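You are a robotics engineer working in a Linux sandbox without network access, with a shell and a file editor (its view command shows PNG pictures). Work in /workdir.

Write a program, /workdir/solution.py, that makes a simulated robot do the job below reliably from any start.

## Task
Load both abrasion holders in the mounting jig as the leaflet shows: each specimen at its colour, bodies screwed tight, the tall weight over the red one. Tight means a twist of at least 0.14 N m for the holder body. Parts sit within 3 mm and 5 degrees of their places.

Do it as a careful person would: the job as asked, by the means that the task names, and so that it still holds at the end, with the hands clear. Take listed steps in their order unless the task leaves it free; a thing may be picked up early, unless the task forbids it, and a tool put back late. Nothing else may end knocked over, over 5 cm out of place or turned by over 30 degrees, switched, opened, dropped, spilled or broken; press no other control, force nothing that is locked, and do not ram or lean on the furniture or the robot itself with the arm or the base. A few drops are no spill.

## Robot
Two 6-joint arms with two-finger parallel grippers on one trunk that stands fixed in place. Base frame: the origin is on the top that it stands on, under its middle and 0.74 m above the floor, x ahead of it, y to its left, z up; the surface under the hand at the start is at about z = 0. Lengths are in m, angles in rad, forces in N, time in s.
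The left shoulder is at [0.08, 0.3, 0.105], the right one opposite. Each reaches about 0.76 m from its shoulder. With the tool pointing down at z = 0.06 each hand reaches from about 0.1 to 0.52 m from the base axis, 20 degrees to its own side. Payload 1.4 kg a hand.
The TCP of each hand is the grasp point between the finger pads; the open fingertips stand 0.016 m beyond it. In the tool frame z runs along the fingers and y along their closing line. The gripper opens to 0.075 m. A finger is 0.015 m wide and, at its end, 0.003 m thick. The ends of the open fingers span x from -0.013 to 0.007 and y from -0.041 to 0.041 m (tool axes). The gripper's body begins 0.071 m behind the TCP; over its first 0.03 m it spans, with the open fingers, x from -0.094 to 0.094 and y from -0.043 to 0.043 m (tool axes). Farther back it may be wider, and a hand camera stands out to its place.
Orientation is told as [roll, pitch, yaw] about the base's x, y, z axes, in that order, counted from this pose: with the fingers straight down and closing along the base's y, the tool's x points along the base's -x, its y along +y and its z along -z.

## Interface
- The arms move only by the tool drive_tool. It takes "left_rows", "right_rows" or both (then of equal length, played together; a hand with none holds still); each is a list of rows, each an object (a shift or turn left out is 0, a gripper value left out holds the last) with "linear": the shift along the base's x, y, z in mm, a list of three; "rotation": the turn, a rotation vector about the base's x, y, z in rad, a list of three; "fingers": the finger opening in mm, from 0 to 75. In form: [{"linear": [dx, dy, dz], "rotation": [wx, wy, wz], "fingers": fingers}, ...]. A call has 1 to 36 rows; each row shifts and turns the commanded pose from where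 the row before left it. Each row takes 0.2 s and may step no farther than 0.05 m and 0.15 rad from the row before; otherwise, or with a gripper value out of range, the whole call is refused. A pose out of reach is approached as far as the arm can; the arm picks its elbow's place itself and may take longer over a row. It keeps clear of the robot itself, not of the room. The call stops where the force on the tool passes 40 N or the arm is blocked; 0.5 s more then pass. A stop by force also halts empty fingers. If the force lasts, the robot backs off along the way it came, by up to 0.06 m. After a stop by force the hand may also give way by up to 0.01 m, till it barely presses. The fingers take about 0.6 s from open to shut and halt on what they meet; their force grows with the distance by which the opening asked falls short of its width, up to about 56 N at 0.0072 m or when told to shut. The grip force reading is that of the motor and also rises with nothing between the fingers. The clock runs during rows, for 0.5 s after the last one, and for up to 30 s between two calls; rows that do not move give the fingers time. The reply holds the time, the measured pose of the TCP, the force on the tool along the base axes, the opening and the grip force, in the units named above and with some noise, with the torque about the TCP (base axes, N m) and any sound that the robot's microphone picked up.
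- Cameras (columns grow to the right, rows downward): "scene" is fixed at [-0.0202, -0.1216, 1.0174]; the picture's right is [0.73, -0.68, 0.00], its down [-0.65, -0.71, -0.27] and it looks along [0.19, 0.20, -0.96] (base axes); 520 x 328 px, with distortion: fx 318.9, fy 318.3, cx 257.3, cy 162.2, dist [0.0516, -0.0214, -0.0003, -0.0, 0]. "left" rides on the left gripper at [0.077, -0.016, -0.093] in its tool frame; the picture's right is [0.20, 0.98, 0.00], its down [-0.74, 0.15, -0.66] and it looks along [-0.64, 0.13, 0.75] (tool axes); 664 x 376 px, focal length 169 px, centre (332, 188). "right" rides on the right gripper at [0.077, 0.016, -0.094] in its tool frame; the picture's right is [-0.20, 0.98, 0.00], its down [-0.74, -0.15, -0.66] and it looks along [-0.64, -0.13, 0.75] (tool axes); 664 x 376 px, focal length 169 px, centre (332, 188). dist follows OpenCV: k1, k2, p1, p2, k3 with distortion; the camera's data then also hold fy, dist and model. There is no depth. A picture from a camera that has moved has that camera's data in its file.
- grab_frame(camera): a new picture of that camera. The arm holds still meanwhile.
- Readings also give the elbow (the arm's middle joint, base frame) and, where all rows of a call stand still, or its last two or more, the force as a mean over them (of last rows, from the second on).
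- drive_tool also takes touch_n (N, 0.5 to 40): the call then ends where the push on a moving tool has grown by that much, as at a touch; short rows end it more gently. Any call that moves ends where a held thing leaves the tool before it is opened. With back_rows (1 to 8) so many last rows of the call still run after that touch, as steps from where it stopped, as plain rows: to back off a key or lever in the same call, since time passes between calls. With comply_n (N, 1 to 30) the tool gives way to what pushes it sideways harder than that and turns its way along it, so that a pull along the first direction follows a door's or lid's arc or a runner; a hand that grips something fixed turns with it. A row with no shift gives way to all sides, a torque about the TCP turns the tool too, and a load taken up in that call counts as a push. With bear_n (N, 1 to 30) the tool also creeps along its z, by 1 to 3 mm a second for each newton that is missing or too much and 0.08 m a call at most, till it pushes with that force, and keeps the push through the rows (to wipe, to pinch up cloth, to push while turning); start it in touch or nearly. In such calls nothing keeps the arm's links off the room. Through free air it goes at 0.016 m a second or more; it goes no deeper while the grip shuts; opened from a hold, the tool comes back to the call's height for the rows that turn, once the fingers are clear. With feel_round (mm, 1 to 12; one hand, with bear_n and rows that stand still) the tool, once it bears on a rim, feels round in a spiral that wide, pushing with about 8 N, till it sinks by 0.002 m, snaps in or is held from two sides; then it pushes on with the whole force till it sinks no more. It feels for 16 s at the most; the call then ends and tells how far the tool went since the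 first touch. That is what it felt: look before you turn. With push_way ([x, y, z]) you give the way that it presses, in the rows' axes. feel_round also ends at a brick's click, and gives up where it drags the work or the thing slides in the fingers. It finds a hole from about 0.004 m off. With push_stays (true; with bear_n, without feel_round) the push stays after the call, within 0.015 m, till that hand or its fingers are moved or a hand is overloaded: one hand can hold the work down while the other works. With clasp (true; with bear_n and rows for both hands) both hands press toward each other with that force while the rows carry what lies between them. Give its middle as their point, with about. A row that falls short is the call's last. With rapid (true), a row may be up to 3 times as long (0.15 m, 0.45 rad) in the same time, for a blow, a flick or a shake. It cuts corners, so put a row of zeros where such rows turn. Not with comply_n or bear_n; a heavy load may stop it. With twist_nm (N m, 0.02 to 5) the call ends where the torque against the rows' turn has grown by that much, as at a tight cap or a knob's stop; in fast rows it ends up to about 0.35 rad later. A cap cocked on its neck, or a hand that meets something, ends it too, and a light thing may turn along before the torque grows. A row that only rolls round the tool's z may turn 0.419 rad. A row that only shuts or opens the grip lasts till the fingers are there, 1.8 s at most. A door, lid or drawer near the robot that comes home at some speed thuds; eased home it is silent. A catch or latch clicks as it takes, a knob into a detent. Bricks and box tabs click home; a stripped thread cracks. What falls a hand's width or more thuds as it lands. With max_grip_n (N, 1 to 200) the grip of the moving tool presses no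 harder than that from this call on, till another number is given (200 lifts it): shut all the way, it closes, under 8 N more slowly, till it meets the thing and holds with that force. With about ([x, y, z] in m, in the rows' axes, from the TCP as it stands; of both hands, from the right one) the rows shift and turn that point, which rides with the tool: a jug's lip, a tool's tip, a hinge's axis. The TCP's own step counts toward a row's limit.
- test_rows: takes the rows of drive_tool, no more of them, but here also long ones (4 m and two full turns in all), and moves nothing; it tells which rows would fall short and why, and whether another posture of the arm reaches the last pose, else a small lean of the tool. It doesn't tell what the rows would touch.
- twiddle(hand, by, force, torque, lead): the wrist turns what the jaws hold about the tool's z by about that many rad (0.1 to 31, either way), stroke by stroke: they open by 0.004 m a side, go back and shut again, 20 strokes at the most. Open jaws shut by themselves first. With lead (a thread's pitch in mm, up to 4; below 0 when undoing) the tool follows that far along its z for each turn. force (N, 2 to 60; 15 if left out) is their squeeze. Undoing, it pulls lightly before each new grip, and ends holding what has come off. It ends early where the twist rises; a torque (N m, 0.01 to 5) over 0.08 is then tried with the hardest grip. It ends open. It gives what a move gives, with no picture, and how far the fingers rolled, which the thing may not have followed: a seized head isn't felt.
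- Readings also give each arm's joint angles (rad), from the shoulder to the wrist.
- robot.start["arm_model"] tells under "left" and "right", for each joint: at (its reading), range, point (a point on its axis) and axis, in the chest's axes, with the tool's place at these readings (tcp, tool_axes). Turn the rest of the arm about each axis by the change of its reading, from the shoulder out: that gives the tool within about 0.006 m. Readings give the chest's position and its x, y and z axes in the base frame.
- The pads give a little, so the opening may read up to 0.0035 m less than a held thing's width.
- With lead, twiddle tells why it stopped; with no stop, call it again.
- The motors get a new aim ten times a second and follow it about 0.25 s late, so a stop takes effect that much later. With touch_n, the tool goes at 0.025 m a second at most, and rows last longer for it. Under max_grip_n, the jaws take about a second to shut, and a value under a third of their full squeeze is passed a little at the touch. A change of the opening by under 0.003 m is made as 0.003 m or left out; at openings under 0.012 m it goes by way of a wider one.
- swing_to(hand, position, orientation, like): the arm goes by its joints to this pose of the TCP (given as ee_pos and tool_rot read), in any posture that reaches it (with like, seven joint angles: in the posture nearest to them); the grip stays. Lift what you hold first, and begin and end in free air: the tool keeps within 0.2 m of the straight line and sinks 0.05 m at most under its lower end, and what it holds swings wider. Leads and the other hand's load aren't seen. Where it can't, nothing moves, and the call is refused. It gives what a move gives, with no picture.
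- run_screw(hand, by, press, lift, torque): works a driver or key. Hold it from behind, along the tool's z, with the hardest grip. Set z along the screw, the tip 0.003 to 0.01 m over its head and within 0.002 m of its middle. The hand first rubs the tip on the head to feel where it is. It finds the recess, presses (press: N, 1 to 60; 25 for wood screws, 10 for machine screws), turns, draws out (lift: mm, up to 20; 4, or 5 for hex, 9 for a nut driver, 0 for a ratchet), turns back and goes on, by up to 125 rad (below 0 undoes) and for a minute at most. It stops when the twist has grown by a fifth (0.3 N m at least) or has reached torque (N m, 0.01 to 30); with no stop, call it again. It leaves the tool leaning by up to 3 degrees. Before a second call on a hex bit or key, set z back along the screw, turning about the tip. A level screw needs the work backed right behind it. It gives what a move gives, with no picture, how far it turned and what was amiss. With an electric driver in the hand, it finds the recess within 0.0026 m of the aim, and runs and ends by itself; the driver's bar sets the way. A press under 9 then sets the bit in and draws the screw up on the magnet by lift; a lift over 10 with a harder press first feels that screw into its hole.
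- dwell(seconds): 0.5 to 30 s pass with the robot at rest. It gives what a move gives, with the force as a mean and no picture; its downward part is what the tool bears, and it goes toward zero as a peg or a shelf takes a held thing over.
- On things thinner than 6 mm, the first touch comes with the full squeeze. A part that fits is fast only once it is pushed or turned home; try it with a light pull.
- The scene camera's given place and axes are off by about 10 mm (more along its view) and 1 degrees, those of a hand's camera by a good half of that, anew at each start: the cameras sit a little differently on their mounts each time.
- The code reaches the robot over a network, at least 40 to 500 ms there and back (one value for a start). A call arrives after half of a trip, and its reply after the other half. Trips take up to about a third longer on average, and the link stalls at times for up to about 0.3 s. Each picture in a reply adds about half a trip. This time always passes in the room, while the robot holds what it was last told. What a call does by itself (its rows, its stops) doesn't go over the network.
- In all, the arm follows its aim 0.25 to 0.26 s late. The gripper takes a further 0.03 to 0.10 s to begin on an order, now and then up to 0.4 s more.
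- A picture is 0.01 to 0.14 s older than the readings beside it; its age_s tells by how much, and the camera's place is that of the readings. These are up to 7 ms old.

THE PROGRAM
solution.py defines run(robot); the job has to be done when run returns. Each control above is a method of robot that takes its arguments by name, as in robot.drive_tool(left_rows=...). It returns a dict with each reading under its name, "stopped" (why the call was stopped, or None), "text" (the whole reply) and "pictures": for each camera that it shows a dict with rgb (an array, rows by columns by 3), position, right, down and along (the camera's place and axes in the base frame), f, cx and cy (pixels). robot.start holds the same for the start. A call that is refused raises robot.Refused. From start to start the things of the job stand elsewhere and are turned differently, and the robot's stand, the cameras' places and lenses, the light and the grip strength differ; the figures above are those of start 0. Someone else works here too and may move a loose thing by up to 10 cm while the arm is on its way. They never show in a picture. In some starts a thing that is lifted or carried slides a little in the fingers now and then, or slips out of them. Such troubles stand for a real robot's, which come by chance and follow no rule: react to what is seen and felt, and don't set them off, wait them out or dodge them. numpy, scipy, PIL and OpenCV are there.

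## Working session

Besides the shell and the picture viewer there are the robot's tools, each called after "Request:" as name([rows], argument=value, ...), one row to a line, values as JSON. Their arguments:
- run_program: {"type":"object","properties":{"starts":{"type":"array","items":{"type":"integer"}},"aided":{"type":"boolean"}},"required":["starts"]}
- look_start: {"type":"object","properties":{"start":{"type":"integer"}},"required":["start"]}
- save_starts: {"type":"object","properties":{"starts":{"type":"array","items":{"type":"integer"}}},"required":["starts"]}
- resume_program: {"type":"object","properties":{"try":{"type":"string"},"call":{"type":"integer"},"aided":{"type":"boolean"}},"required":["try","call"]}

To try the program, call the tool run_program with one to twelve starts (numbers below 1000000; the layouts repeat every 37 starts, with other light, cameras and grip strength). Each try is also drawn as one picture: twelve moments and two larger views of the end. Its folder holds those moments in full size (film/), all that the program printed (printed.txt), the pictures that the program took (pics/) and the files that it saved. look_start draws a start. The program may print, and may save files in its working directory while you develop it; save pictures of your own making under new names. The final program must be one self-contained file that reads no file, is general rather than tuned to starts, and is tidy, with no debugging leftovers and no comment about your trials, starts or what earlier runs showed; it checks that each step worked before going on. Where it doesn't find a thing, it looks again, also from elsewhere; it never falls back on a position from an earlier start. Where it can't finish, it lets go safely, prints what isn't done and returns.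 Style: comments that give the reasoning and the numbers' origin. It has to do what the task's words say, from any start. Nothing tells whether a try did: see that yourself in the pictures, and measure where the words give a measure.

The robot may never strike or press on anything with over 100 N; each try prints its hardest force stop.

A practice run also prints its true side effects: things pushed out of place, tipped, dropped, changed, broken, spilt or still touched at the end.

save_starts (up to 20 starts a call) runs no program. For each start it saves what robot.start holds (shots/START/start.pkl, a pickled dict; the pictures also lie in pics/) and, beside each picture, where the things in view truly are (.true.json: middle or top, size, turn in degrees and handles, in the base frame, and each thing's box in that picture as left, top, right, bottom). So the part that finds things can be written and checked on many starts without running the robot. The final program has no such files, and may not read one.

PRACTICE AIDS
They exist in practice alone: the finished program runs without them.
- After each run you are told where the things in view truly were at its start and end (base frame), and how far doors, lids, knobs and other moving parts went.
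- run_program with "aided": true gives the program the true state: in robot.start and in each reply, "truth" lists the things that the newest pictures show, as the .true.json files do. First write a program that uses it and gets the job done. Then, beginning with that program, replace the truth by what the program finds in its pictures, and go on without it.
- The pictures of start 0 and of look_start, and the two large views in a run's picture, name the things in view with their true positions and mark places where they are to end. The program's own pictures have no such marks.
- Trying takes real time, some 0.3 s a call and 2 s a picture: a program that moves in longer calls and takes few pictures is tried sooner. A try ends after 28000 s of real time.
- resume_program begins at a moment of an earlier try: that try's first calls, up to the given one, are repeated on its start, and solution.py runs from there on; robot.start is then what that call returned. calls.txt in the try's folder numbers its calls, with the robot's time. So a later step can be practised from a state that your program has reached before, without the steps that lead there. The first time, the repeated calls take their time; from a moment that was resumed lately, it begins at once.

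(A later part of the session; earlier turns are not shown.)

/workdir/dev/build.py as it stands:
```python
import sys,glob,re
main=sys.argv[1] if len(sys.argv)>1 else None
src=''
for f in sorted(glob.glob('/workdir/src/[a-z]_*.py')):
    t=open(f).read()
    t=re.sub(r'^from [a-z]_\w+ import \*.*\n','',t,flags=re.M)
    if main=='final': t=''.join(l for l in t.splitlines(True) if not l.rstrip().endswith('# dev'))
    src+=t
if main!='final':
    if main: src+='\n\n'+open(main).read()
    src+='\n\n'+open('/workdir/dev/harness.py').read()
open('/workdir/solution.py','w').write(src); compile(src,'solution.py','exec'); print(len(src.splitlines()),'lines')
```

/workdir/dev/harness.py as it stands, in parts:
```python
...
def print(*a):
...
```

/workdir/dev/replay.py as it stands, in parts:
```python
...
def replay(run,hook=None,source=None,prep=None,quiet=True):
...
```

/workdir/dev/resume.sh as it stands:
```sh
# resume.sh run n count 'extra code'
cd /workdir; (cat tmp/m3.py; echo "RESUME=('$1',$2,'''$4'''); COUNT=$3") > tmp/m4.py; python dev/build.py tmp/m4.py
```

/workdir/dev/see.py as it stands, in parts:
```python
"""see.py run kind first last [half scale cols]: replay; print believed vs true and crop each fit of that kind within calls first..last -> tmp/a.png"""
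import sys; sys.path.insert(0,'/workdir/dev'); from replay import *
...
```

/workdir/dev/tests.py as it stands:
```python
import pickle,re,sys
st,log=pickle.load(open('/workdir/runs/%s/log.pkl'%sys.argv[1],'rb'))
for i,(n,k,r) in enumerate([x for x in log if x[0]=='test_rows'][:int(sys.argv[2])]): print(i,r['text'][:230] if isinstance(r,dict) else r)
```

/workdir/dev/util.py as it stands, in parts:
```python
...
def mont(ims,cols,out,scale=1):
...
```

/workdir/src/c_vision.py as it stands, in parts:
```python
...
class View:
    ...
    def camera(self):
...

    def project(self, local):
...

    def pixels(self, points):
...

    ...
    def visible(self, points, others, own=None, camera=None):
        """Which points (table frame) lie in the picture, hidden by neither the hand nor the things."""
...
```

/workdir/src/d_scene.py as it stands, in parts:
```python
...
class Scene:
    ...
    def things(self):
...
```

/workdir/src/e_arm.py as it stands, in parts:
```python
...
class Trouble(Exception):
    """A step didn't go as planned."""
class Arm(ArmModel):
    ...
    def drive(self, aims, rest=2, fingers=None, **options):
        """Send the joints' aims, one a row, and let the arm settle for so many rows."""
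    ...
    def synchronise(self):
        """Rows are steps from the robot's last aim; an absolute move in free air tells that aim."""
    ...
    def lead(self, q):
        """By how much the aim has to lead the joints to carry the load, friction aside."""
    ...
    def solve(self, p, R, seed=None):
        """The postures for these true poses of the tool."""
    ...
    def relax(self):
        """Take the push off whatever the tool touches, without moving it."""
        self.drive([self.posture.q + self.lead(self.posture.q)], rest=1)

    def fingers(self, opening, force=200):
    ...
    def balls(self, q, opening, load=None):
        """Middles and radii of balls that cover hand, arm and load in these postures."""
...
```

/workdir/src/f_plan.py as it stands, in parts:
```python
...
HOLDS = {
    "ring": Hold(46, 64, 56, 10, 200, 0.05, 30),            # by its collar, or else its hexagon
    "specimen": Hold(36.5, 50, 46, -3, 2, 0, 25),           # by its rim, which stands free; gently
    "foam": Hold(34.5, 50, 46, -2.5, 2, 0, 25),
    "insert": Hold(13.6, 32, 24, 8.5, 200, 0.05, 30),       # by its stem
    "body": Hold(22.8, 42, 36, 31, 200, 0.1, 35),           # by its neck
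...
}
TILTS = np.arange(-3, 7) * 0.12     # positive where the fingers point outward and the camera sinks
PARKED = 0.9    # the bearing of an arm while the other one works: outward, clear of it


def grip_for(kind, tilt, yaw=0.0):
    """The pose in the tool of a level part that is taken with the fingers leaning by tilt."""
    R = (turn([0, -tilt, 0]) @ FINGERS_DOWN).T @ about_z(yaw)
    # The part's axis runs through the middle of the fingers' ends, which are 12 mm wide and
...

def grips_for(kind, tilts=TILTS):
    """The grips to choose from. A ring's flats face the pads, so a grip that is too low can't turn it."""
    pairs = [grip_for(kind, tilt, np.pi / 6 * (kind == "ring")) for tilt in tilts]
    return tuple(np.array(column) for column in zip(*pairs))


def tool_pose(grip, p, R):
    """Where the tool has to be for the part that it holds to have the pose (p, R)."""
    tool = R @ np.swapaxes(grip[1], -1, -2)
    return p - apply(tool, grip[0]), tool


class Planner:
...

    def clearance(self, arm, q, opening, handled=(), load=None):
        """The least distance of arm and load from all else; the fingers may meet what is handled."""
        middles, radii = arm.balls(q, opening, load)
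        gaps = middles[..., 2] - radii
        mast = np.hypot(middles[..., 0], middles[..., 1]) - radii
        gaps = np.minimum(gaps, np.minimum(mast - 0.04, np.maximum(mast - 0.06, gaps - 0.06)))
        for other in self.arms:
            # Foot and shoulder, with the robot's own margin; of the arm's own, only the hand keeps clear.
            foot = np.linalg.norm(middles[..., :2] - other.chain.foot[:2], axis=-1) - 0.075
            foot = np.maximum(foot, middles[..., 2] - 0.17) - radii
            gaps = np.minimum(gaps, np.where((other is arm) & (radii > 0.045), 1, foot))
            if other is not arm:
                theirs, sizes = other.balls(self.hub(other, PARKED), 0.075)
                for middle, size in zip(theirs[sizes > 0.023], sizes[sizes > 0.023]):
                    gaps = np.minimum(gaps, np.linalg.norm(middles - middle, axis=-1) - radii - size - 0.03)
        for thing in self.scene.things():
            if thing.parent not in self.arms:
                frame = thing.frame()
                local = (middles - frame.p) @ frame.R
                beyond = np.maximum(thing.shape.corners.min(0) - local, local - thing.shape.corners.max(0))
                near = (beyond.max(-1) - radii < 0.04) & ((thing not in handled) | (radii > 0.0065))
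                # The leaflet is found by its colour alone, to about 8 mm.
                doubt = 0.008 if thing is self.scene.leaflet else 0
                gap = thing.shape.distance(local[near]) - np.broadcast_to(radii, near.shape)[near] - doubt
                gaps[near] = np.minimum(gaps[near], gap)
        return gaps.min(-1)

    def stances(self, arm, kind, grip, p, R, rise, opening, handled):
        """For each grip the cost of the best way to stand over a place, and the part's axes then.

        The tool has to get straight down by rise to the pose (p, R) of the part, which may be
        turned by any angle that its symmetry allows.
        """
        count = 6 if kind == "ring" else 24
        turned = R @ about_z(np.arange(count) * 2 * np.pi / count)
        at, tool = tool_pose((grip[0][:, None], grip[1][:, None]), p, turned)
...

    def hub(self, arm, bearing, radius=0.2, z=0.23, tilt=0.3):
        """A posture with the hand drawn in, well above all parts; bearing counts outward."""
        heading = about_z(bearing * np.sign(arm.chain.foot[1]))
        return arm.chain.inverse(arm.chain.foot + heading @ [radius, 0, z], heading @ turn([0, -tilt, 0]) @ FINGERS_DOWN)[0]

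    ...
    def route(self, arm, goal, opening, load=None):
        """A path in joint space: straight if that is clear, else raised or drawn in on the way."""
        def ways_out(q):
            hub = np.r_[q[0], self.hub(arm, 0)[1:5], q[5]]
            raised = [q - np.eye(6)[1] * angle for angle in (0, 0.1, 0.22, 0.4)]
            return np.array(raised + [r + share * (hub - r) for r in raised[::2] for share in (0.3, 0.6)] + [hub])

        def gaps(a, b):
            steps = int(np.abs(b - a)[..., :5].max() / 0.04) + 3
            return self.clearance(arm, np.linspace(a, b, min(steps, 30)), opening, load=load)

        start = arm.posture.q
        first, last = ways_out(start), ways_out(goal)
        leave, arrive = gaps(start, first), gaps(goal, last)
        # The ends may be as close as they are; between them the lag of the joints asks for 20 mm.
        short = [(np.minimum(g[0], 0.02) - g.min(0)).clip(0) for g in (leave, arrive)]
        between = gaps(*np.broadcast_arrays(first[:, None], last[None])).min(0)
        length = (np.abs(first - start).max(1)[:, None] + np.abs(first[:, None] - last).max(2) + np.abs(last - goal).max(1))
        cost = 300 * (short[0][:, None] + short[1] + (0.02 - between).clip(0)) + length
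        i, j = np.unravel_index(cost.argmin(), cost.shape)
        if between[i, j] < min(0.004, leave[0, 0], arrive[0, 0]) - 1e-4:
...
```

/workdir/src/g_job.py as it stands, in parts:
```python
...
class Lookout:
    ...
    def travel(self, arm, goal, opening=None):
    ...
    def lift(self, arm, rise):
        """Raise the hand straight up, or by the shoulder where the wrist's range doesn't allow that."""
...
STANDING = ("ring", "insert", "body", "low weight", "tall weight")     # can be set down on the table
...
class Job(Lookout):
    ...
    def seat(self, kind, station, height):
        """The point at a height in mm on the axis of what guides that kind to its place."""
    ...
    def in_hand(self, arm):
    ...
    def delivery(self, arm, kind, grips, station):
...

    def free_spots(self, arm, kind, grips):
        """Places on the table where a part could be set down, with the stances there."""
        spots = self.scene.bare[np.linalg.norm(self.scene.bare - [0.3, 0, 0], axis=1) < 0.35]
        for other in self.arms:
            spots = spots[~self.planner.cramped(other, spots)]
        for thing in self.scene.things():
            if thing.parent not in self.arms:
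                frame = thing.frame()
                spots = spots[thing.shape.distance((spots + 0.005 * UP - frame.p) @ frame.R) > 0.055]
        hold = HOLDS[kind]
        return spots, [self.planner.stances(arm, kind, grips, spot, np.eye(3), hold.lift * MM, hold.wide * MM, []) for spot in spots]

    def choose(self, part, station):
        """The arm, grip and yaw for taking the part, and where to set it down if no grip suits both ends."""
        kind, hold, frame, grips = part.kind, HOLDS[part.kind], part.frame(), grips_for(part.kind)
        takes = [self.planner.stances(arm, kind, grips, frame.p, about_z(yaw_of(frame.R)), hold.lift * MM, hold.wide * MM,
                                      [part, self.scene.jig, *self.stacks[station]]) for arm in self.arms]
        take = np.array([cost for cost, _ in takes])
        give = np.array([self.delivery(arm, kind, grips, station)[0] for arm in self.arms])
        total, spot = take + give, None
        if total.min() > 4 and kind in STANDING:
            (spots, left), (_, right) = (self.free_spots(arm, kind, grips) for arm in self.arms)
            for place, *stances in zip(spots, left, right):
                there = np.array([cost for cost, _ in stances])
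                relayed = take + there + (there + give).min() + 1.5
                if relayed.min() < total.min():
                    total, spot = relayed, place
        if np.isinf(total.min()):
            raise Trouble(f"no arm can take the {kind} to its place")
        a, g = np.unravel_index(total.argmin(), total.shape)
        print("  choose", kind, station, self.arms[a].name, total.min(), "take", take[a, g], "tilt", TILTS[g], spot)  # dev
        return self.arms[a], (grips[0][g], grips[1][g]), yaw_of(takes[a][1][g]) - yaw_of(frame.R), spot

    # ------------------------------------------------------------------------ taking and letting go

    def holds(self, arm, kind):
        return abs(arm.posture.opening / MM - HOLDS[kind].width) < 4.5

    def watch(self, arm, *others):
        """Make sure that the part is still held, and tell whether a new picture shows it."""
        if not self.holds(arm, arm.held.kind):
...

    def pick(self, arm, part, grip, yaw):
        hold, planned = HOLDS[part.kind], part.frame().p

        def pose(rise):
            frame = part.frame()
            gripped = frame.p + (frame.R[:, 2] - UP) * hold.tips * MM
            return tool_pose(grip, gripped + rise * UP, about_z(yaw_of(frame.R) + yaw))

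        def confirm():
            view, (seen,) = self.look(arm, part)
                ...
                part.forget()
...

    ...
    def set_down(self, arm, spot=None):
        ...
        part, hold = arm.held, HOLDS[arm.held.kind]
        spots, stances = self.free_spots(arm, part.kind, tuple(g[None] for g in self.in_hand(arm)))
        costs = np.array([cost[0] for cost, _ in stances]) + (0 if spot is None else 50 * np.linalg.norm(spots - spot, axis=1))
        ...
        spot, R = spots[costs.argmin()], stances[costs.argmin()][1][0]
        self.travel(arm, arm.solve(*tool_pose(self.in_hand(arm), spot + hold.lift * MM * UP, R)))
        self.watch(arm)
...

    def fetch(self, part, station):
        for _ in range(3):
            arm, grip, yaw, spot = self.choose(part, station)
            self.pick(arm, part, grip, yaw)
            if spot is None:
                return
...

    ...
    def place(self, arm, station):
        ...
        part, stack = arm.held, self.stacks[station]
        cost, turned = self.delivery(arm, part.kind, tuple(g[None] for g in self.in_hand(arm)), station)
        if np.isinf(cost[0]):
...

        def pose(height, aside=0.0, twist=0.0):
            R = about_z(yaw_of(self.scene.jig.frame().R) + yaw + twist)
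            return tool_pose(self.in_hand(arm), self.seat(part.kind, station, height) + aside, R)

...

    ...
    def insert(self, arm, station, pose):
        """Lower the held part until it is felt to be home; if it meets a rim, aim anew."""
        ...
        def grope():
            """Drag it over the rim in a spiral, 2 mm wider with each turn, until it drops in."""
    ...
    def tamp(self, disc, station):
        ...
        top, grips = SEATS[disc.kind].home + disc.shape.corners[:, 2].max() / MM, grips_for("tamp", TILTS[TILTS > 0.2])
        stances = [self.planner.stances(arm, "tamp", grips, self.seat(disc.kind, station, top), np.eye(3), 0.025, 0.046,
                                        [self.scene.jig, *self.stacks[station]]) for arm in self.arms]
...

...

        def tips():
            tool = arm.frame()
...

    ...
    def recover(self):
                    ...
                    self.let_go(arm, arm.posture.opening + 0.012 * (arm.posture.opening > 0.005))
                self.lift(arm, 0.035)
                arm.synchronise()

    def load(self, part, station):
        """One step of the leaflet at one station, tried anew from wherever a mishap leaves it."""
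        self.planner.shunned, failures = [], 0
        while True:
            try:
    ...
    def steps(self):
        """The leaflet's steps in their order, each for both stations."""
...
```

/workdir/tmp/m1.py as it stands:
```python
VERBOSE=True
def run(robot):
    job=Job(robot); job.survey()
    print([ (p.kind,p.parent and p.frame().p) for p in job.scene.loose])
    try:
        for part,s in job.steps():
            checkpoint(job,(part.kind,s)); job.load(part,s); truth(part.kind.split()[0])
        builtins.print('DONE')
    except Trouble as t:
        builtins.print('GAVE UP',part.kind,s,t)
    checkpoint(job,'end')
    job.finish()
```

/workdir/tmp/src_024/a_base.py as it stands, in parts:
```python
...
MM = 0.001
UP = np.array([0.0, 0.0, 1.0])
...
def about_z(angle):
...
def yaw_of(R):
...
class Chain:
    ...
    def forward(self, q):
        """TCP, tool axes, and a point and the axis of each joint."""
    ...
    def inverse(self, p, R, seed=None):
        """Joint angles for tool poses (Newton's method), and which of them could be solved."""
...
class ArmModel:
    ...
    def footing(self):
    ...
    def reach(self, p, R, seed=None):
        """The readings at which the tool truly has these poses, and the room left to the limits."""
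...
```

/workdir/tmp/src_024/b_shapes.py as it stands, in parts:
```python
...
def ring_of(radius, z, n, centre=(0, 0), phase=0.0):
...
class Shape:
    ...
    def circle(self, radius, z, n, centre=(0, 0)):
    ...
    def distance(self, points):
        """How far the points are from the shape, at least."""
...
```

Request:
resume_program(try="024_start9", call=49)

```text
start 9: the program ran to its end; ended at 118 s after 57 calls; force stops 0; side effects: none; picture: runs/029_start9/film.png
truly, at the start (base frame, m): holder ring middle [0.418, 0.109, 0.008], turned -167.0 degrees; blue specimen disc middle [0.3, 0.353, 0.021], turned -85.0 degrees; foam disc middle [0.36, 0.358, 0.022], turned -85.0 degrees; holder insert middle [0.357, -0.187, 0.01], turned -145.0 degrees; holder spindle middle [0.311, 0.232, 0.058], turned -85.0 degrees; low loading weight middle [0.471, -0.007, 0.01], turned -22.0 degrees; holder ring middle [0.029, 0.165, 0.008], turned 37.0 degrees; red specimen disc middle [0.305, 0.293, 0.021], turned -85.0 degrees; foam disc middle [0.365, 0.299, 0.022], turned -85.0 degrees; holder insert middle [0.268, -0.144, 0.01], turned 23.0 degrees; holder spindle middle [0.37, 0.237, 0.058], turned -85.0 degrees; tall loading weight middle [0.429, -0.264, 0.016], turned 98.0 degrees; holder body middle [0.34, -0.271, 0.024], turned -154.0 degrees; specimen board middle [0.335, 0.296, 0.017], turned -85.0 degrees; leaflet middle [0.621, 0.02, 0.133], turned -89.0 degrees
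truly, at the end (base frame, m): holder ring middle [0.418, 0.109, 0.008], turned -167.0 degrees; blue specimen disc middle [0.3, 0.353, 0.021], turned -85.0 degrees; foam disc middle [0.36, 0.358, 0.022], turned -85.0 degrees; holder insert middle [0.357, -0.187, 0.01], turned -145.0 degrees; holder spindle middle [0.311, 0.232, 0.058], turned -85.0 degrees; low loading weight middle [0.471, -0.007, 0.01], turned -22.0 degrees; holder ring middle [0.029, 0.165, 0.008], turned 37.0 degrees; red specimen disc middle [0.305, 0.293, 0.021], turned -85.0 degrees; foam disc middle [0.365, 0.299, 0.022], turned -85.0 degrees; holder insert middle [0.268, -0.144, 0.01], turned 23.0 degrees; holder spindle middle [0.37, 0.237, 0.058], turned -85.0 degrees; tall loading weight middle [0.429, -0.264, 0.016], turned 98.0 degrees; holder body middle [0.34, -0.271, 0.024], turned -154.0 degrees; holder body middle [0.218, -0.402, 0.024], turned 153.0 degrees; specimen board middle [0.335, 0.296, 0.017], turned -85.0 degrees
calls 57 pictures 0 real 17s cpu 1s
```

```bash
cd /workdir; R=$(ls runs | tail -1); cat runs/$R/out.txt; python dev/tests.py $R 100 | cut -c1-150 | awk 'NR%6==0'
```

```text
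[0.039 0.163 0.   ] -0.368
-0.60      .     +   7/ 1.7     .         .         .         .         .         .     - -37/-1.3 - -45/-2.0     .         .    
-0.48      .     +   8/ 1.8     .         .         .         .         .         .     - -48/-1.4 - -56/-2.0     .         .    
-0.36      .     -   8/ 1.8     .         .         .         .         .         .     - -61/-1.4 - -69/-2.0     .         .    
-0.24      .     -   8/ 1.8     .         .         .         .         .         .     - -74/-1.5 - -80/-2.0     .         .    
-0.12      .     -  -2/ 1.9 - -10/ 1.3     .         .         .         .         .     - -83/-1.5     .         .         .    
 0.00      .     - -16/ 1.9 - -17/ 1.4     .         .         .         .         .     - -71/-1.6     .         .         .    
 0.12      .     - -29/ 2.0 - -27/ 1.4 - -29/ 0.9 - -33/ 0.4 - -39/-0.1 - -46/-0.6 - -53/-1.1 - -57/-1.6     .         .         .    
 0.24      .         .     - -42/ 1.5 - -43/ 1.0 + -43/ 0.4 - -42/-0.1 - -43/-0.6 - -43/-1.1 - -41/-1.7     .         .         .    
 0.36      .         .     - -57/ 1.5 - -50/ 1.0 + -46/ 0.4 + -39/-0.1 - -29/-0.6 - -29/-1.2     .         .         .         .    
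 0.48      .         .     - -72/ 1.6 + -63/ 1.0 - -54/ 0.4 - -38/-0.1 + -24/-0.6 - -15/-1.2     .         .         .         .    
 0.60      .         .     - -83/ 1.6 + -80/ 1.0 - -59/ 0.4 - -37/-0.1 + -13/-0.6 -  -2/-1.2     .         .         .         .    
 0.72      .         .     - -72/ 1.7 + -76/ 1.0 - -67/ 0.4 - -35/-0.1 +  -3/-0.6 -   2/-1.2     .         .         .         .    
[0.046 0.138 0.024] [1.599 0.721 1.228 1.052 1.673 0.431]
5 right hand would fall short: row 12, 13 (row 12: the arm would meet the robot's body; short by 0.072 m and 0.314 rad; no clear posture reaches the l
11 right hand would fall short: row 12, 13 (row 12: the arm would meet the robot's body; short by 0.021 m and 0.087 rad; no clear posture reaches the 
17 right hand would fall short: row 13 (row 13: the arm would meet the robot's body; short by 0.021 m and 0.0 rad; no clear posture reaches the last p
23 right hand would fall short: row 12, 13 (row 12: the arm would meet the other arm; short by 0.05 m and 0.14 rad; no clear posture reaches the last 
29 right hand would fall short: row 12 (row 12: the arm would meet the other arm; short by 0.014 m and 0.035 rad; another posture of the arm reaches t
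35 every row is in reach
41 right hand would fall short: row 12, 13 (row 12: the arm would meet the robot's body; short by 0.049 m and 0.087 rad; no clear posture reaches the 
47 right hand would fall short: row 12, 13 (row 12: the arm would meet the robot's body; short by 0.069 m and 0.122 rad; no clear posture reaches the 
53 right hand would fall short: row 12, 13 (row 12: the arm would meet the robot's body; short by 0.081 m and 0.14 rad; no clear posture reaches the l
```

```bash
cd /workdir
python - <<'E'
import sys; sys.path.insert(0,'dev'); from replay import *
views=[]
def hook(G,v,t,good,n):
    if v not in views: views.append(v)
    if n>120: raise End()
G=replay('024_start9',hook)
ims=[]
def draw(v,target,half=110):
    c=v.camera(); u=v.pixels(np.array([target]))[0]
    im=cv2.resize(v.image.clip(0,255).astype('u1'),None,fx=3,fy=3,interpolation=cv2.INTER_CUBIC)
    im=(255*(im/255)**0.6).astype('u1')
    pts=[G.ring_of(0.02,z,24) for z in (0.05,0.1,0.15,0.2)]+[G.ring_of(0.05,z,40) for z in (0,0.02)]
    for a in G.SCENE.arms: pts+=[G.ring_of(0.05,z,40)+a.footing().p for z in (0.02,0.07,0.14)]
    for P in pts:
        loc=(P-c.p)@c.R
        for p in v.project(loc[loc[:,2]>0.03]): cv2.circle(im,tuple(np.round(p*3+1).astype(int)),1,(255,0,255),-1)
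    u=(u.clip(half,v.size-half)*3).astype(int)
    return np.ascontiguousarray(im[u[1]-3*half:u[1]+3*half,u[0]-3*half:u[0]+3*half][::-1,::-1])
def best(target):
    ok=[v for v in views if v.visible(np.array([target]),()).all()]
    return sorted(ok,key=lambda v:np.linalg.norm(v.camera().p-target))
t=np.array([0,0,0.02]); ims=[draw(v,t) for v in best(t)[:2]]
t=np.array([0.06,0.26,0.02]); ims+=[draw(v,t) for v in best(t)[:2]]
mont(ims,2,'tmp/a.png',0.8)
E
```

```text
GAVE UP ring 0 the left arm was stopped: row 1 (row 1: the arm would meet the robot's body; short by 0.016 m and 0.035 rad)
```

View /workdir/tmp/a.png

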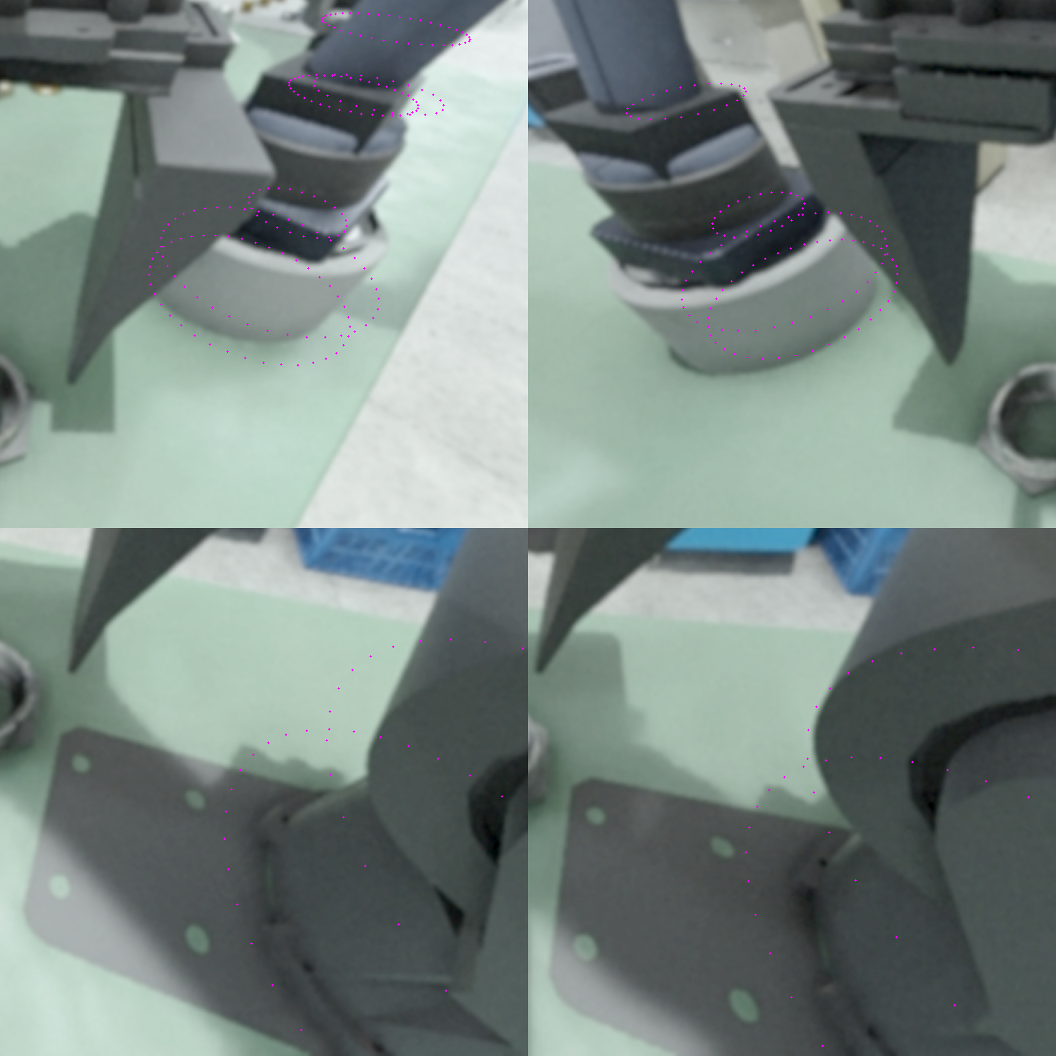

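```bash
cd /workdir; python - <<'E'
def sub(f,a,b,n=1):
    t=open(f).read(); assert t.count(a)==n,(f,a,t.count(a)); open(f,'w').write(t.replace(a,b))
def between(f,a,b,new):
    t=open(f).read(); i=t.index(a); j=t.index(b,i) if b else len(t); open(f,'w').write(t[:i]+new+t[j:])
F='src/f_plan.py'
sub(F,"TILTS = np.arange(-3, 7) * 0.12 ","TILTS = np.arange(-5, 7) * 0.12 ")
sub(F,"""clear of it

""","""clear of it
# Radius and height of the mast's pole, collar and flange, and of an arm's foot, as the cameras
# show them. The robot itself refuses poses within about MARGIN of them.
MAST, FOOT, MARGIN = ((0.025, 9), (0.04, 0.11), (0.053, 0.055)), (0.055, 0.15), 0.018

""")
between(F,"def grips_for(","def tool_pose(",'''def grips_for(kind, tilts=TILTS):
    """The grips to choose from. In a ring's first ones its flats face the pads."""
    yaws = np.radians([30, 0, 15, 45] if kind == "ring" else [0])
    return tuple(np.array(column) for column in zip(*(grip_for(kind, tilt, yaw) for yaw in yaws for tilt in tilts)))


def spins(kind):
    """The turns about its axis that leave a part as it is."""
    return about_z(np.linspace(0, 2 * np.pi, 6 if kind == "ring" else 24, endpoint=False))


''')
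between(F,"    def clearance(","        for thing in self.scene.things():",'''    def clearance(self, arm, q, opening, handled=(), load=None, margin=MARGIN):
        """The least distance of arm and load from all else; the fingers may meet what is handled."""
        middles, radii = arm.balls(q, opening, load)

        def post(place, radius, top):
            return np.maximum(np.linalg.norm((middles - place)[..., :2], axis=-1) - radius, middles[..., 2] - top) - radii - margin

        gaps = np.min([middles[..., 2] - radii] + [post(0, *size) for size in MAST], 0)
        for other in self.arms:
            # The large balls stand for the links, which start from the arm's own foot.
            gaps = np.minimum(gaps, np.where((other is arm) & (radii > 0.045), 1, post(other.chain.foot, *FOOT)))
            if other is not arm:
                theirs, sizes = other.balls(self.hub(other, PARKED), 0.075)
                for middle, size in zip(theirs[sizes > 0.023], sizes[sizes > 0.023]):
                    gaps = np.minimum(gaps, np.linalg.norm(middles - middle, axis=-1) - radii - size - 0.012 - margin)
''')
between(F,"    def stances(","    def hub(",'''    def stances(self, arm, kind, grips, p, R, rise, opening, handled, margin=MARGIN):
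        """The cost of standing over a place, for each of the grips and each of the part's spins.

        The tool has to get straight down by rise to where it holds the part at the pose (p, R).
        """
        at, tool = tool_pose((grips[0][:, None], grips[1][:, None]), p, R @ spins(kind))
        heights = np.array([0, 0.3, 0.65, 1])[:, None, None, None] * rise * UP
        q, room = arm.reach(at + heights, tool)
        room = room.min(0)
        able = room > 0.05
        cost = np.full(able.shape, np.inf)
        if able.any():
            q = q[:, able]
            gap = self.clearance(arm, q, opening, handled, margin=margin).min(0)
            lean = np.arccos(np.clip(-tool[..., 2, 2], -1, 1))[able]
            # Wanted: 15 mm of room, joints off their limits, an arm that isn't stretched (the
            # elbow's angle is 0 then), upright fingers and a wrist that is little rolled.
            cost[able] = np.where(gap > 0.002, 3 * (1 - gap / 0.015).clip(0) ** 2 + 2 * (1 - room[able] / 0.2).clip(0) ** 2
                                  + 2 * (0.8 - q[0, :, 2]).clip(0) + 2 * lean ** 2 + 0.2 * q[0, :, 5] ** 2, np.inf)
            for posture in self.shunned:
                cost[able] += 2 * (posture.arm is arm) * (np.abs(q - posture.q).max(-1).min(0) < 0.3)
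        return cost

    def permitted(self, arm, path, ends=()):
        """Ask the robot if the arm may go along the path and on through the ends, the other one parked."""
        rows = {}
        for each in self.arms:
            corners = np.vstack([each.aim, path if each is arm else [self.hub(each, PARKED)] * len(path)])
            aims = [*np.linspace(corners[:-1], corners[1:], 7, axis=1)[:, 1:].reshape(-1, 6)]
            aims += list(ends) if each is arm else aims[-1:] * len(ends)
            rows[each.name + "_rows"] = [{"linear": (shift / MM).tolist(), "rotation": w.tolist()} for shift, w in each.steps(aims)]
        try:
            return "fall short" not in arm.robot.test_rows(**rows)["text"]
        except arm.robot.Refused:
            return False

    def has_leeway(self, arm, p, R, leeway):
        """Whether the robot lets the tool come down to that pose, and be corrected by so much there."""
        return self.permitted(arm, [self.hub(arm, 0), arm.reach(p + 0.035 * UP, R)[0]],
                              arm.reach(p + ring_of(leeway, -leeway / 2, 6), R)[0])

''')
between(F,"        i, j = np.unravel_index(cost.argmin()",None,'''        cost[between < min(0.004, leave[0, 0], arrive[0, 0]) - 1e-4] = np.inf
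        for i, j in zip(*np.unravel_index(np.argsort(cost, axis=None)[:min(np.isfinite(cost).sum(), 30)], cost.shape)):
            path = [q for q, needed in ((first[i], i), (last[j], j), (goal, True)) if needed]
            if self.permitted(arm, path):
                return path
        raise Trouble(f"the {arm.name} arm has no free way there")
''')
sub(F,"""        \"\"\"Ask the robot if the arm may go along the path and on through the ends, the other one parked.\"\"\"
        rows = {}
        for each in self.arms:
""","""        \"\"\"Ask the robot if the arm may go along the path, and on through the ends with the other one parked.\"\"\"
        rows = {}
        for each in self.arms if len(ends) else [arm]:
""")
G='src/g_job.py'
between(G,"    def free_spots(","    # ------------------------------------------------------------------------ taking",'''    def free_spots(self, arm, kind, grips):
        """Places on the table where a part could be set down, with the stances there."""
        spots = self.scene.bare[np.linalg.norm(self.scene.bare - [0.4, 0, 0], axis=1) < 0.3]
        for thing in self.scene.things():
            if thing.parent not in self.arms:
                frame = thing.frame()
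                spots = spots[thing.shape.distance((spots + 0.005 * UP - frame.p) @ frame.R) > 0.055]
        hold = HOLDS[kind]
        costs = [self.planner.stances(arm, kind, grips, spot, np.eye(3), hold.lift * MM, hold.wide * MM, []) for spot in spots]
        return spots, np.reshape(costs, (len(spots), len(grips[0]), len(spins(kind))))

    def gripping(self, part, grip, spin, rise=0.0):
        """The tool's pose for taking the part. A slight lean is left for the pads to straighten."""
        frame = part.frame()
        R = (about_z(yaw_of(frame.R)) if frame.R[2, 2] > np.cos(0.1) else frame.R) @ spin
        return tool_pose(grip, frame.p + (frame.R - R) @ UP * HOLDS[part.kind].tips * MM + rise * UP, R)

    def choose(self, part, station):
        """The arm, grip and spin for taking the part, and where to set it down if no grip suits both ends."""
        kind, hold, grips = part.kind, HOLDS[part.kind], grips_for(part.kind)
        pose = self.gripping(part, (np.zeros(3), np.eye(3)), np.eye(3))
        take = np.array([self.planner.stances(arm, kind, grips, *pose, hold.lift * MM, hold.wide * MM,
                                              [part, self.scene.jig, *self.stacks[station]], 0) for arm in self.arms])
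        take[:, len(TILTS):] += 1.5     # a grip over a ring's corners turns it if it is a little low
        give = np.array([self.delivery(arm, kind, grips, station).min(1) for arm in self.arms])
        onward, leeway = give[None], np.full(take.shape, 0.008)
        for limit in (4, np.inf):
            if limit > 4 and kind in STANDING:
                (spots, left), (_, right) = (self.free_spots(arm, kind, grips) for arm in self.arms)
                there = np.stack([left, right], 1).min(3)
                onward = np.vstack([onward, there + (there + give).min((1, 2), keepdims=True) + 1.5])
            while (total := take + onward.min(0)[..., None]).min() < limit:
                a, g, k = best = np.unravel_index(total.argmin(), total.shape)
                arm, grip, way = self.arms[a], (grips[0][g], grips[1][g]), onward[:, a, g].argmin()
                if self.planner.has_leeway(arm, *self.gripping(part, grip, spins(kind)[k]), leeway[best]):
                    print("  choose", kind, station, arm.name, total.min(), "take", take[best], "tilt", TILTS[g % len(TILTS)], g // len(TILTS), leeway[best], spots[way - 1] if way else None)  # dev
                    return arm, grip, spins(kind)[k], spots[way - 1] if way else None
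                # Where it is tight at the robot's body, less leeway is the last resort.
                take[best] += 3 if leeway[best] > 0.002 else np.inf
                leeway[best] = 0.002
        raise Trouble(f"no arm can take the {kind} to its place")

''')
sub(G,"def pick(self, arm, part, grip, yaw):","def pick(self, arm, part, grip, spin):")
between(G,"""            frame = part.frame()
            gripped =""","        def confirm():","""            return self.gripping(part, grip, spin, rise)

""")
between(G,"        spots, stances = self.free_spots(arm, part.kind","        self.travel(arm, arm.solve(*tool_pose(self.in_hand(arm), spot + hold",'''        spots, costs = self.free_spots(arm, part.kind, tuple(g[None] for g in self.in_hand(arm)))
        costs = costs[:, 0] + (0 if spot is None else 50 * np.linalg.norm(spots - spot, axis=1, keepdims=True))
        if not np.isfinite(costs).any():
            raise Trouble(f"there is no place to set the {part.kind} down")
        s, k = np.unravel_index(costs.argmin(), costs.shape)
        spot, R = spots[s], spins(part.kind)[k]
''')
sub(G,"""            arm, grip, yaw, spot = self.choose(part, station)
            self.pick(arm, part, grip, yaw)
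""","""            arm, grip, spin, spot = self.choose(part, station)
            self.pick(arm, part, grip, spin)
""")
between(G,"        cost, turned = self.delivery(","            return tool_pose(self.in_hand(arm), self.seat(part.kind",'''        cost = self.delivery(arm, part.kind, tuple(g[None] for g in self.in_hand(arm)), station)[0]
        if np.isinf(cost.min()):
            raise Trouble(f"the {part.kind} can't be brought to its place as it is held")

        def pose(height, aside=0.0, twist=0.0):
            R = self.scene.jig.frame().R @ spins(part.kind)[cost.argmin()] @ about_z(twist)
''')
between(G,"        stances = [self.planner.stances(arm, \"tamp\"","        def tips():",'''        costs = np.array([self.planner.stances(arm, "tamp", grips, self.seat(disc.kind, station, top), np.eye(3), 0.025, 0.046,
                                               [self.scene.jig, *self.stacks[station]]) + 0.7 * arm.parked for arm in self.arms])
        if np.isinf(costs.min()):
            raise Trouble("no arm can reach into the ring")
        a, g, k = np.unravel_index(costs.argmin(), costs.shape)
        arm = self.arms[a]

        def pose(height, aside=0.0):
            return tool_pose((grips[0][g], grips[1][g]), self.seat(disc.kind, station, height) + aside, spins("tamp")[k])

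''')
E
sed -n '/def route/,$p' src/f_plan.py; sh dev/resume.sh 024_start9 49 2 ''
```

```text
    def route(self, arm, goal, opening, load=None):
        """A path in joint space: straight if that is clear, else raised or drawn in on the way."""
        def ways_out(q):
            hub = np.r_[q[0], self.hub(arm, 0)[1:5], q[5]]
            raised = [q - np.eye(6)[1] * angle for angle in (0, 0.1, 0.22, 0.4)]
            return np.array(raised + [r + share * (hub - r) for r in raised[::2] for share in (0.3, 0.6)] + [hub])

        def gaps(a, b):
            steps = int(np.abs(b - a)[..., :5].max() / 0.04) + 3
            return self.clearance(arm, np.linspace(a, b, min(steps, 30)), opening, load=load)

        start = arm.posture.q
        first, last = ways_out(start), ways_out(goal)
        leave, arrive = gaps(start, first), gaps(goal, last)
        # The ends may be as close as they are; between them the lag of the joints asks for 20 mm.
        short = [(np.minimum(g[0], 0.02) - g.min(0)).clip(0) for g in (leave, arrive)]
        between = gaps(*np.broadcast_arrays(first[:, None], last[None])).min(0)
        length = (np.abs(first - start).max(1)[:, None] + np.abs(first[:, None] - last).max(2) + np.abs(last - goal).max(1))
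        cost = 300 * (short[0][:, None] + short[1] + (0.02 - between).clip(0)) + length
        cost[between < min(0.004, leave[0, 0], arrive[0, 0]) - 1e-4] = np.inf
        for i, j in zip(*np.unravel_index(np.argsort(cost, axis=None)[:min(np.isfinite(cost).sum(), 30)], cost.shape)):
            path = [q for q, needed in ((first[i], i), (last[j], j), (goal, True)) if needed]
            if self.permitted(arm, path):
                return path
        raise Trouble(f"the {arm.name} arm has no free way there")
2077 lines
```

Request:
resume_program(try="024_start9", call=49, aided=true)

```text
start 9: the program ran to its end; ended at 211 s after 104 calls; force stops 0; side effects: none; picture: runs/030_start9/film.png
truly, at the start (base frame, m): holder ring middle [0.418, 0.109, 0.008], turned -167.0 degrees; blue specimen disc middle [0.3, 0.353, 0.021], turned -85.0 degrees; foam disc middle [0.36, 0.358, 0.022], turned -85.0 degrees; holder insert middle [0.357, -0.187, 0.01], turned -145.0 degrees; holder spindle middle [0.311, 0.232, 0.058], turned -85.0 degrees; low loading weight middle [0.471, -0.007, 0.01], turned -22.0 degrees; holder ring middle [0.029, 0.165, 0.008], turned 37.0 degrees; red specimen disc middle [0.305, 0.293, 0.021], turned -85.0 degrees; foam disc middle [0.365, 0.299, 0.022], turned -85.0 degrees; holder insert middle [0.268, -0.144, 0.01], turned 23.0 degrees; holder spindle middle [0.37, 0.237, 0.058], turned -85.0 degrees; tall loading weight middle [0.429, -0.264, 0.016], turned 98.0 degrees; holder body middle [0.34, -0.271, 0.024], turned -154.0 degrees; specimen board middle [0.335, 0.296, 0.017], turned -85.0 degrees; leaflet middle [0.621, 0.02, 0.133], turned -89.0 degrees
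truly, at the end (base frame, m): holder ring middle [0.34, -0.045, 0.02], turned 151.0 degrees; blue specimen disc middle [0.3, 0.353, 0.021], turned -85.0 degrees; foam disc middle [0.36, 0.358, 0.022], turned -85.0 degrees; holder insert middle [0.357, -0.187, 0.01], turned -145.0 degrees; low loading weight middle [0.471, -0.007, 0.01], turned -22.0 degrees; holder ring middle [0.34, 0.065, 0.02], turned 31.0 degrees; red specimen disc middle [0.305, 0.293, 0.021], turned -85.0 degrees; foam disc middle [0.365, 0.299, 0.022], turned -85.0 degrees; holder insert middle [0.268, -0.144, 0.01], turned 23.0 degrees; holder spindle middle [0.37, 0.237, 0.058], turned -85.0 degrees; tall loading weight middle [0.429, -0.264, 0.016], turned 98.0 degrees; holder body middle [0.34, -0.271, 0.024], turned -154.0 degrees; holder body middle [0.218, -0.402, 0.024], turned 153.0 degrees; leaflet middle [0.621, 0.02, 0.133], turned -89.0 degrees; specimen board middle [0.335, 0.296, 0.017], turned -85.0 degrees
DONE
calls 104 pictures 20 real 126s cpu 7s
```

```bash
cd /workdir; R=$(ls runs | tail -1); grep -v -e ' fit ' -e settle runs/$R/out.txt | cut -c1-170| head -40
```

```text
== ck 49 ('ring', 0)
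  choose ring 0 left 2.361 take 2.206 tilt -0.12 1 0.008 None
   gripped ring 0.044 51.0
    dipped ring 3.575 [-0.     0.803] [-0.001  0.004] [-3.4, 2.9, 3.1]
    wrung ring 0.172 [ 0.371 -0.059] [-0.008  0.003] [-5.5, 5.5, -0.1]
    placed ring True -0.0 0.45
      TRUE holder ring {'centre': [0.418, 0.109, 0.008], 'yaw': -167.0, 'tilt': 0, 'foot_top_z': [0.0, 0.016]}
      TRUE holder ring {'centre': [0.34, 0.065, 0.02], 'yaw': 31.0, 'tilt': 0, 'foot_top_z': [0.012, 0.028]}
== ck 126 ('ring', 1)
  choose ring 1 left 0.434 take 0.397 tilt 0.12 0 0.008 None
   gripped ring 0.043 50.7
    dipped ring 1.293 [-0.287  0.658] [-0.002 -0.005] [-3.5, 3.0, -0.4]
    placed ring True -0.0 0.296
      TRUE holder ring {'centre': [0.34, -0.045, 0.02], 'yaw': 151.0, 'tilt': 0, 'foot_top_z': [0.012, 0.028]}
      TRUE holder ring {'centre': [0.34, 0.065, 0.02], 'yaw': 31.0, 'tilt': 0, 'foot_top_z': [0.012, 0.028]}
== ck 153 end
```

```bash
cd /workdir
sed -n 78,97p runs/024_start6/calls.txt | cut -c1-200; cat > tmp/m5.py <<'E'
def run(robot):
    print(robot.start['text'][:400])
    for d in ([0,0,0],[0,0,5],[0,0,15],[0,0,45],[15,0,0],[45,0,0],[-15,0,0],[0,15,0],[0,-15,0],[0,0,-5],[30,0,30]):
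        print(d,robot.test_rows(left_rows=[{'linear':d}])['text'])
    for d in ([5,0,0],[0,0,5]):
        r=robot.drive_tool(left_rows=[{'linear':d}]*6+[{'linear':[0,0,0]}]*2); print(d,r['stopped'],r['left_ee_pos'],[k for k in r if 'reach' in k])
E
python dev/build.py tmp/m5.py
```

```text
78 233.3 s drive_tool
79 235.4 s drive_tool
80 236.0 s grab_frame
81 243.0 s drive_tool
82 243.6 s grab_frame
83 246.6 s drive_tool
84 247.1 s grab_frame
85 249.5 s drive_tool
86 250.0 s grab_frame
87 252.9 s drive_tool
88 254.7 s drive_tool
89 256.0 s drive_tool
90 257.2 s drive_tool
91 258.5 s drive_tool
92 259.8 s drive_tool
93 261.0 s drive_tool
94 262.1 s drive_tool
95 263.4 s drive_tool
96 264.6 s drive_tool
97 271.1 s drive_tool
2060 lines
```

Request:
resume_program(try="024_start6", call=91)

```text
start 6: the program ran to its end; ended at 266 s after 13 calls; force stops 0; side effects: none; picture: runs/031_start6/film.png
truly, at the start (base frame, m): holder ring middle [0.066, 0.152, 0.008], turned 13.0 degrees; blue specimen disc middle [0.341, 0.312, 0.021], turned -79.0 degrees; foam disc middle [0.4, 0.323, 0.022], turned -79.0 degrees; holder insert middle [0.224, 0.005, 0.01], turned 115.0 degrees; holder spindle middle [0.365, 0.192, 0.058], turned -79.0 degrees; low loading weight middle [0.411, -0.241, 0.01], turned -135.0 degrees; holder ring middle [0.237, 0.162, 0.008], turned -5.0 degrees; red specimen disc middle [0.353, 0.253, 0.021], turned -79.0 degrees; foam disc middle [0.412, 0.264, 0.022], turned -79.0 degrees; holder insert middle [0.323, -0.128, 0.01], turned -69.0 degrees; holder spindle middle [0.423, 0.204, 0.058], turned -79.0 degrees; tall loading weight middle [0.248, -0.166, 0.016], turned -112.0 degrees; holder body middle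 [0.433, -0.057, 0.024], turned 40.0 degrees; holder body middle [0.225, -0.319, 0.024], turned -138.0 degrees; specimen board middle [0.382, 0.259, 0.017], turned -79.0 degrees; leaflet middle [0.609, 0.04, 0.133], turned -93.0 degrees
truly, at the end (base frame, m): holder ring middle [0.068, 0.16, 0.008], turned 20.0 degrees; blue specimen disc middle [0.341, 0.312, 0.021], turned -79.0 degrees; foam disc middle [0.4, 0.323, 0.022], turned -79.0 degrees; holder insert middle [0.224, 0.005, 0.01], turned 115.0 degrees; holder spindle middle [0.365, 0.192, 0.058], turned -79.0 degrees; holder ring middle [0.34, 0.065, 0.02], turned -30.0 degrees; red specimen disc middle [0.353, 0.253, 0.021], turned -79.0 degrees; foam disc middle [0.412, 0.264, 0.022], turned -79.0 degrees; holder spindle middle [0.423, 0.204, 0.058], turned -79.0 degrees; tall loading weight middle [0.248, -0.166, 0.016], turned -112.0 degrees; holder body middle [0.433, -0.057, 0.024], turned 40.0 degrees; holder body middle [0.225, -0.319, 0.024], turned -138.0 degrees; specimen board middle [0.382, 0.259, 0.017], turned -79.0 degrees
calls 13 pictures 0 real 8s cpu 0s
```

```bash
cd /workdir; R=$(ls runs | tail -1); cut -c1-220 runs/$R/out.txt
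```

```text
clock: 258.5
left_ee_pos: [0.0486, 0.1178, 0.0284]
left_tool_rot: [-0.101, -0.052, -0.332]
left_wrist_force: [0.5, -0.7, 4.0]
left_ft_torque: [0.35, 0.08, 0.0]
left_gripper_width: 0.0642
left_finger_force: 0.0
left_joint angles: [1.417, -0.332, 0.0, 2.487, 0.873, 1.571, 1.082]
left_elbow: [0.05, 0.365, 0.3551]
left hand out of reach, approached as far as the arm can: row 1 (row 1: the arm would me
[0, 0, 0] every row is in reach
[0, 0, 5] every row is in reach
[0, 0, 15] every row is in reach
[0, 0, 45] every row is in reach
[15, 0, 0] every row is in reach
[45, 0, 0] every row is in reach
[-15, 0, 0] every row is in reach
[0, 15, 0] left hand would fall short: row 1 (row 1: the arm would meet the robot's body; short by 0.015 m and 0.0 rad; no clear posture reaches the last pose from here; it does with the tool turned by [0.471, 0.227, 0.0
[0, -15, 0] every row is in reach
[0, 0, -5] left hand would fall short: row 1 (row 1: the arm would meet the robot's body; short by 0.004 m and 0.0 rad; no clear posture reaches the last pose from here; it does with the tool turned by [0.087, 0.244, -0.
[30, 0, 30] every row is in reach
[5, 0, 0] None [0.0758, 0.1342, 0.0208] []
[0, 0, 5] None [0.076, 0.136, 0.0485] []
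```

```bash
cd /workdir; python - <<'E'
def sub(f,a,b,n=1):
    t=open(f).read(); assert t.count(a)==n,(f,a,t.count(a)); open(f,'w').write(t.replace(a,b))
sub('src/e_arm.py',"""        self.drive([self.posture.q + self.lead(self.posture.q)], rest=1)
""","""        if np.any(self.aim != self.posture.q):      # a stop has done so already
            self.drive([self.posture.q + self.lead(self.posture.q)], rest=1)
""")
sub('src/g_job.py',"""                self.lift(arm, 0.035)
                arm.synchronise()
""","""                try:
                    self.lift(arm, 0.035)
                except Trouble:     # right at the robot's body, the joints' lead may point into it
                    p, R, _, _ = arm.chain.forward(arm.aim)
                    arm.drive([arm.chain.inverse(p + 0.035 * UP, R, arm.aim)[0]])
                arm.synchronise()
""")
E
python dev/build.py tmp/m1.py
```

```text
2071 lines
```

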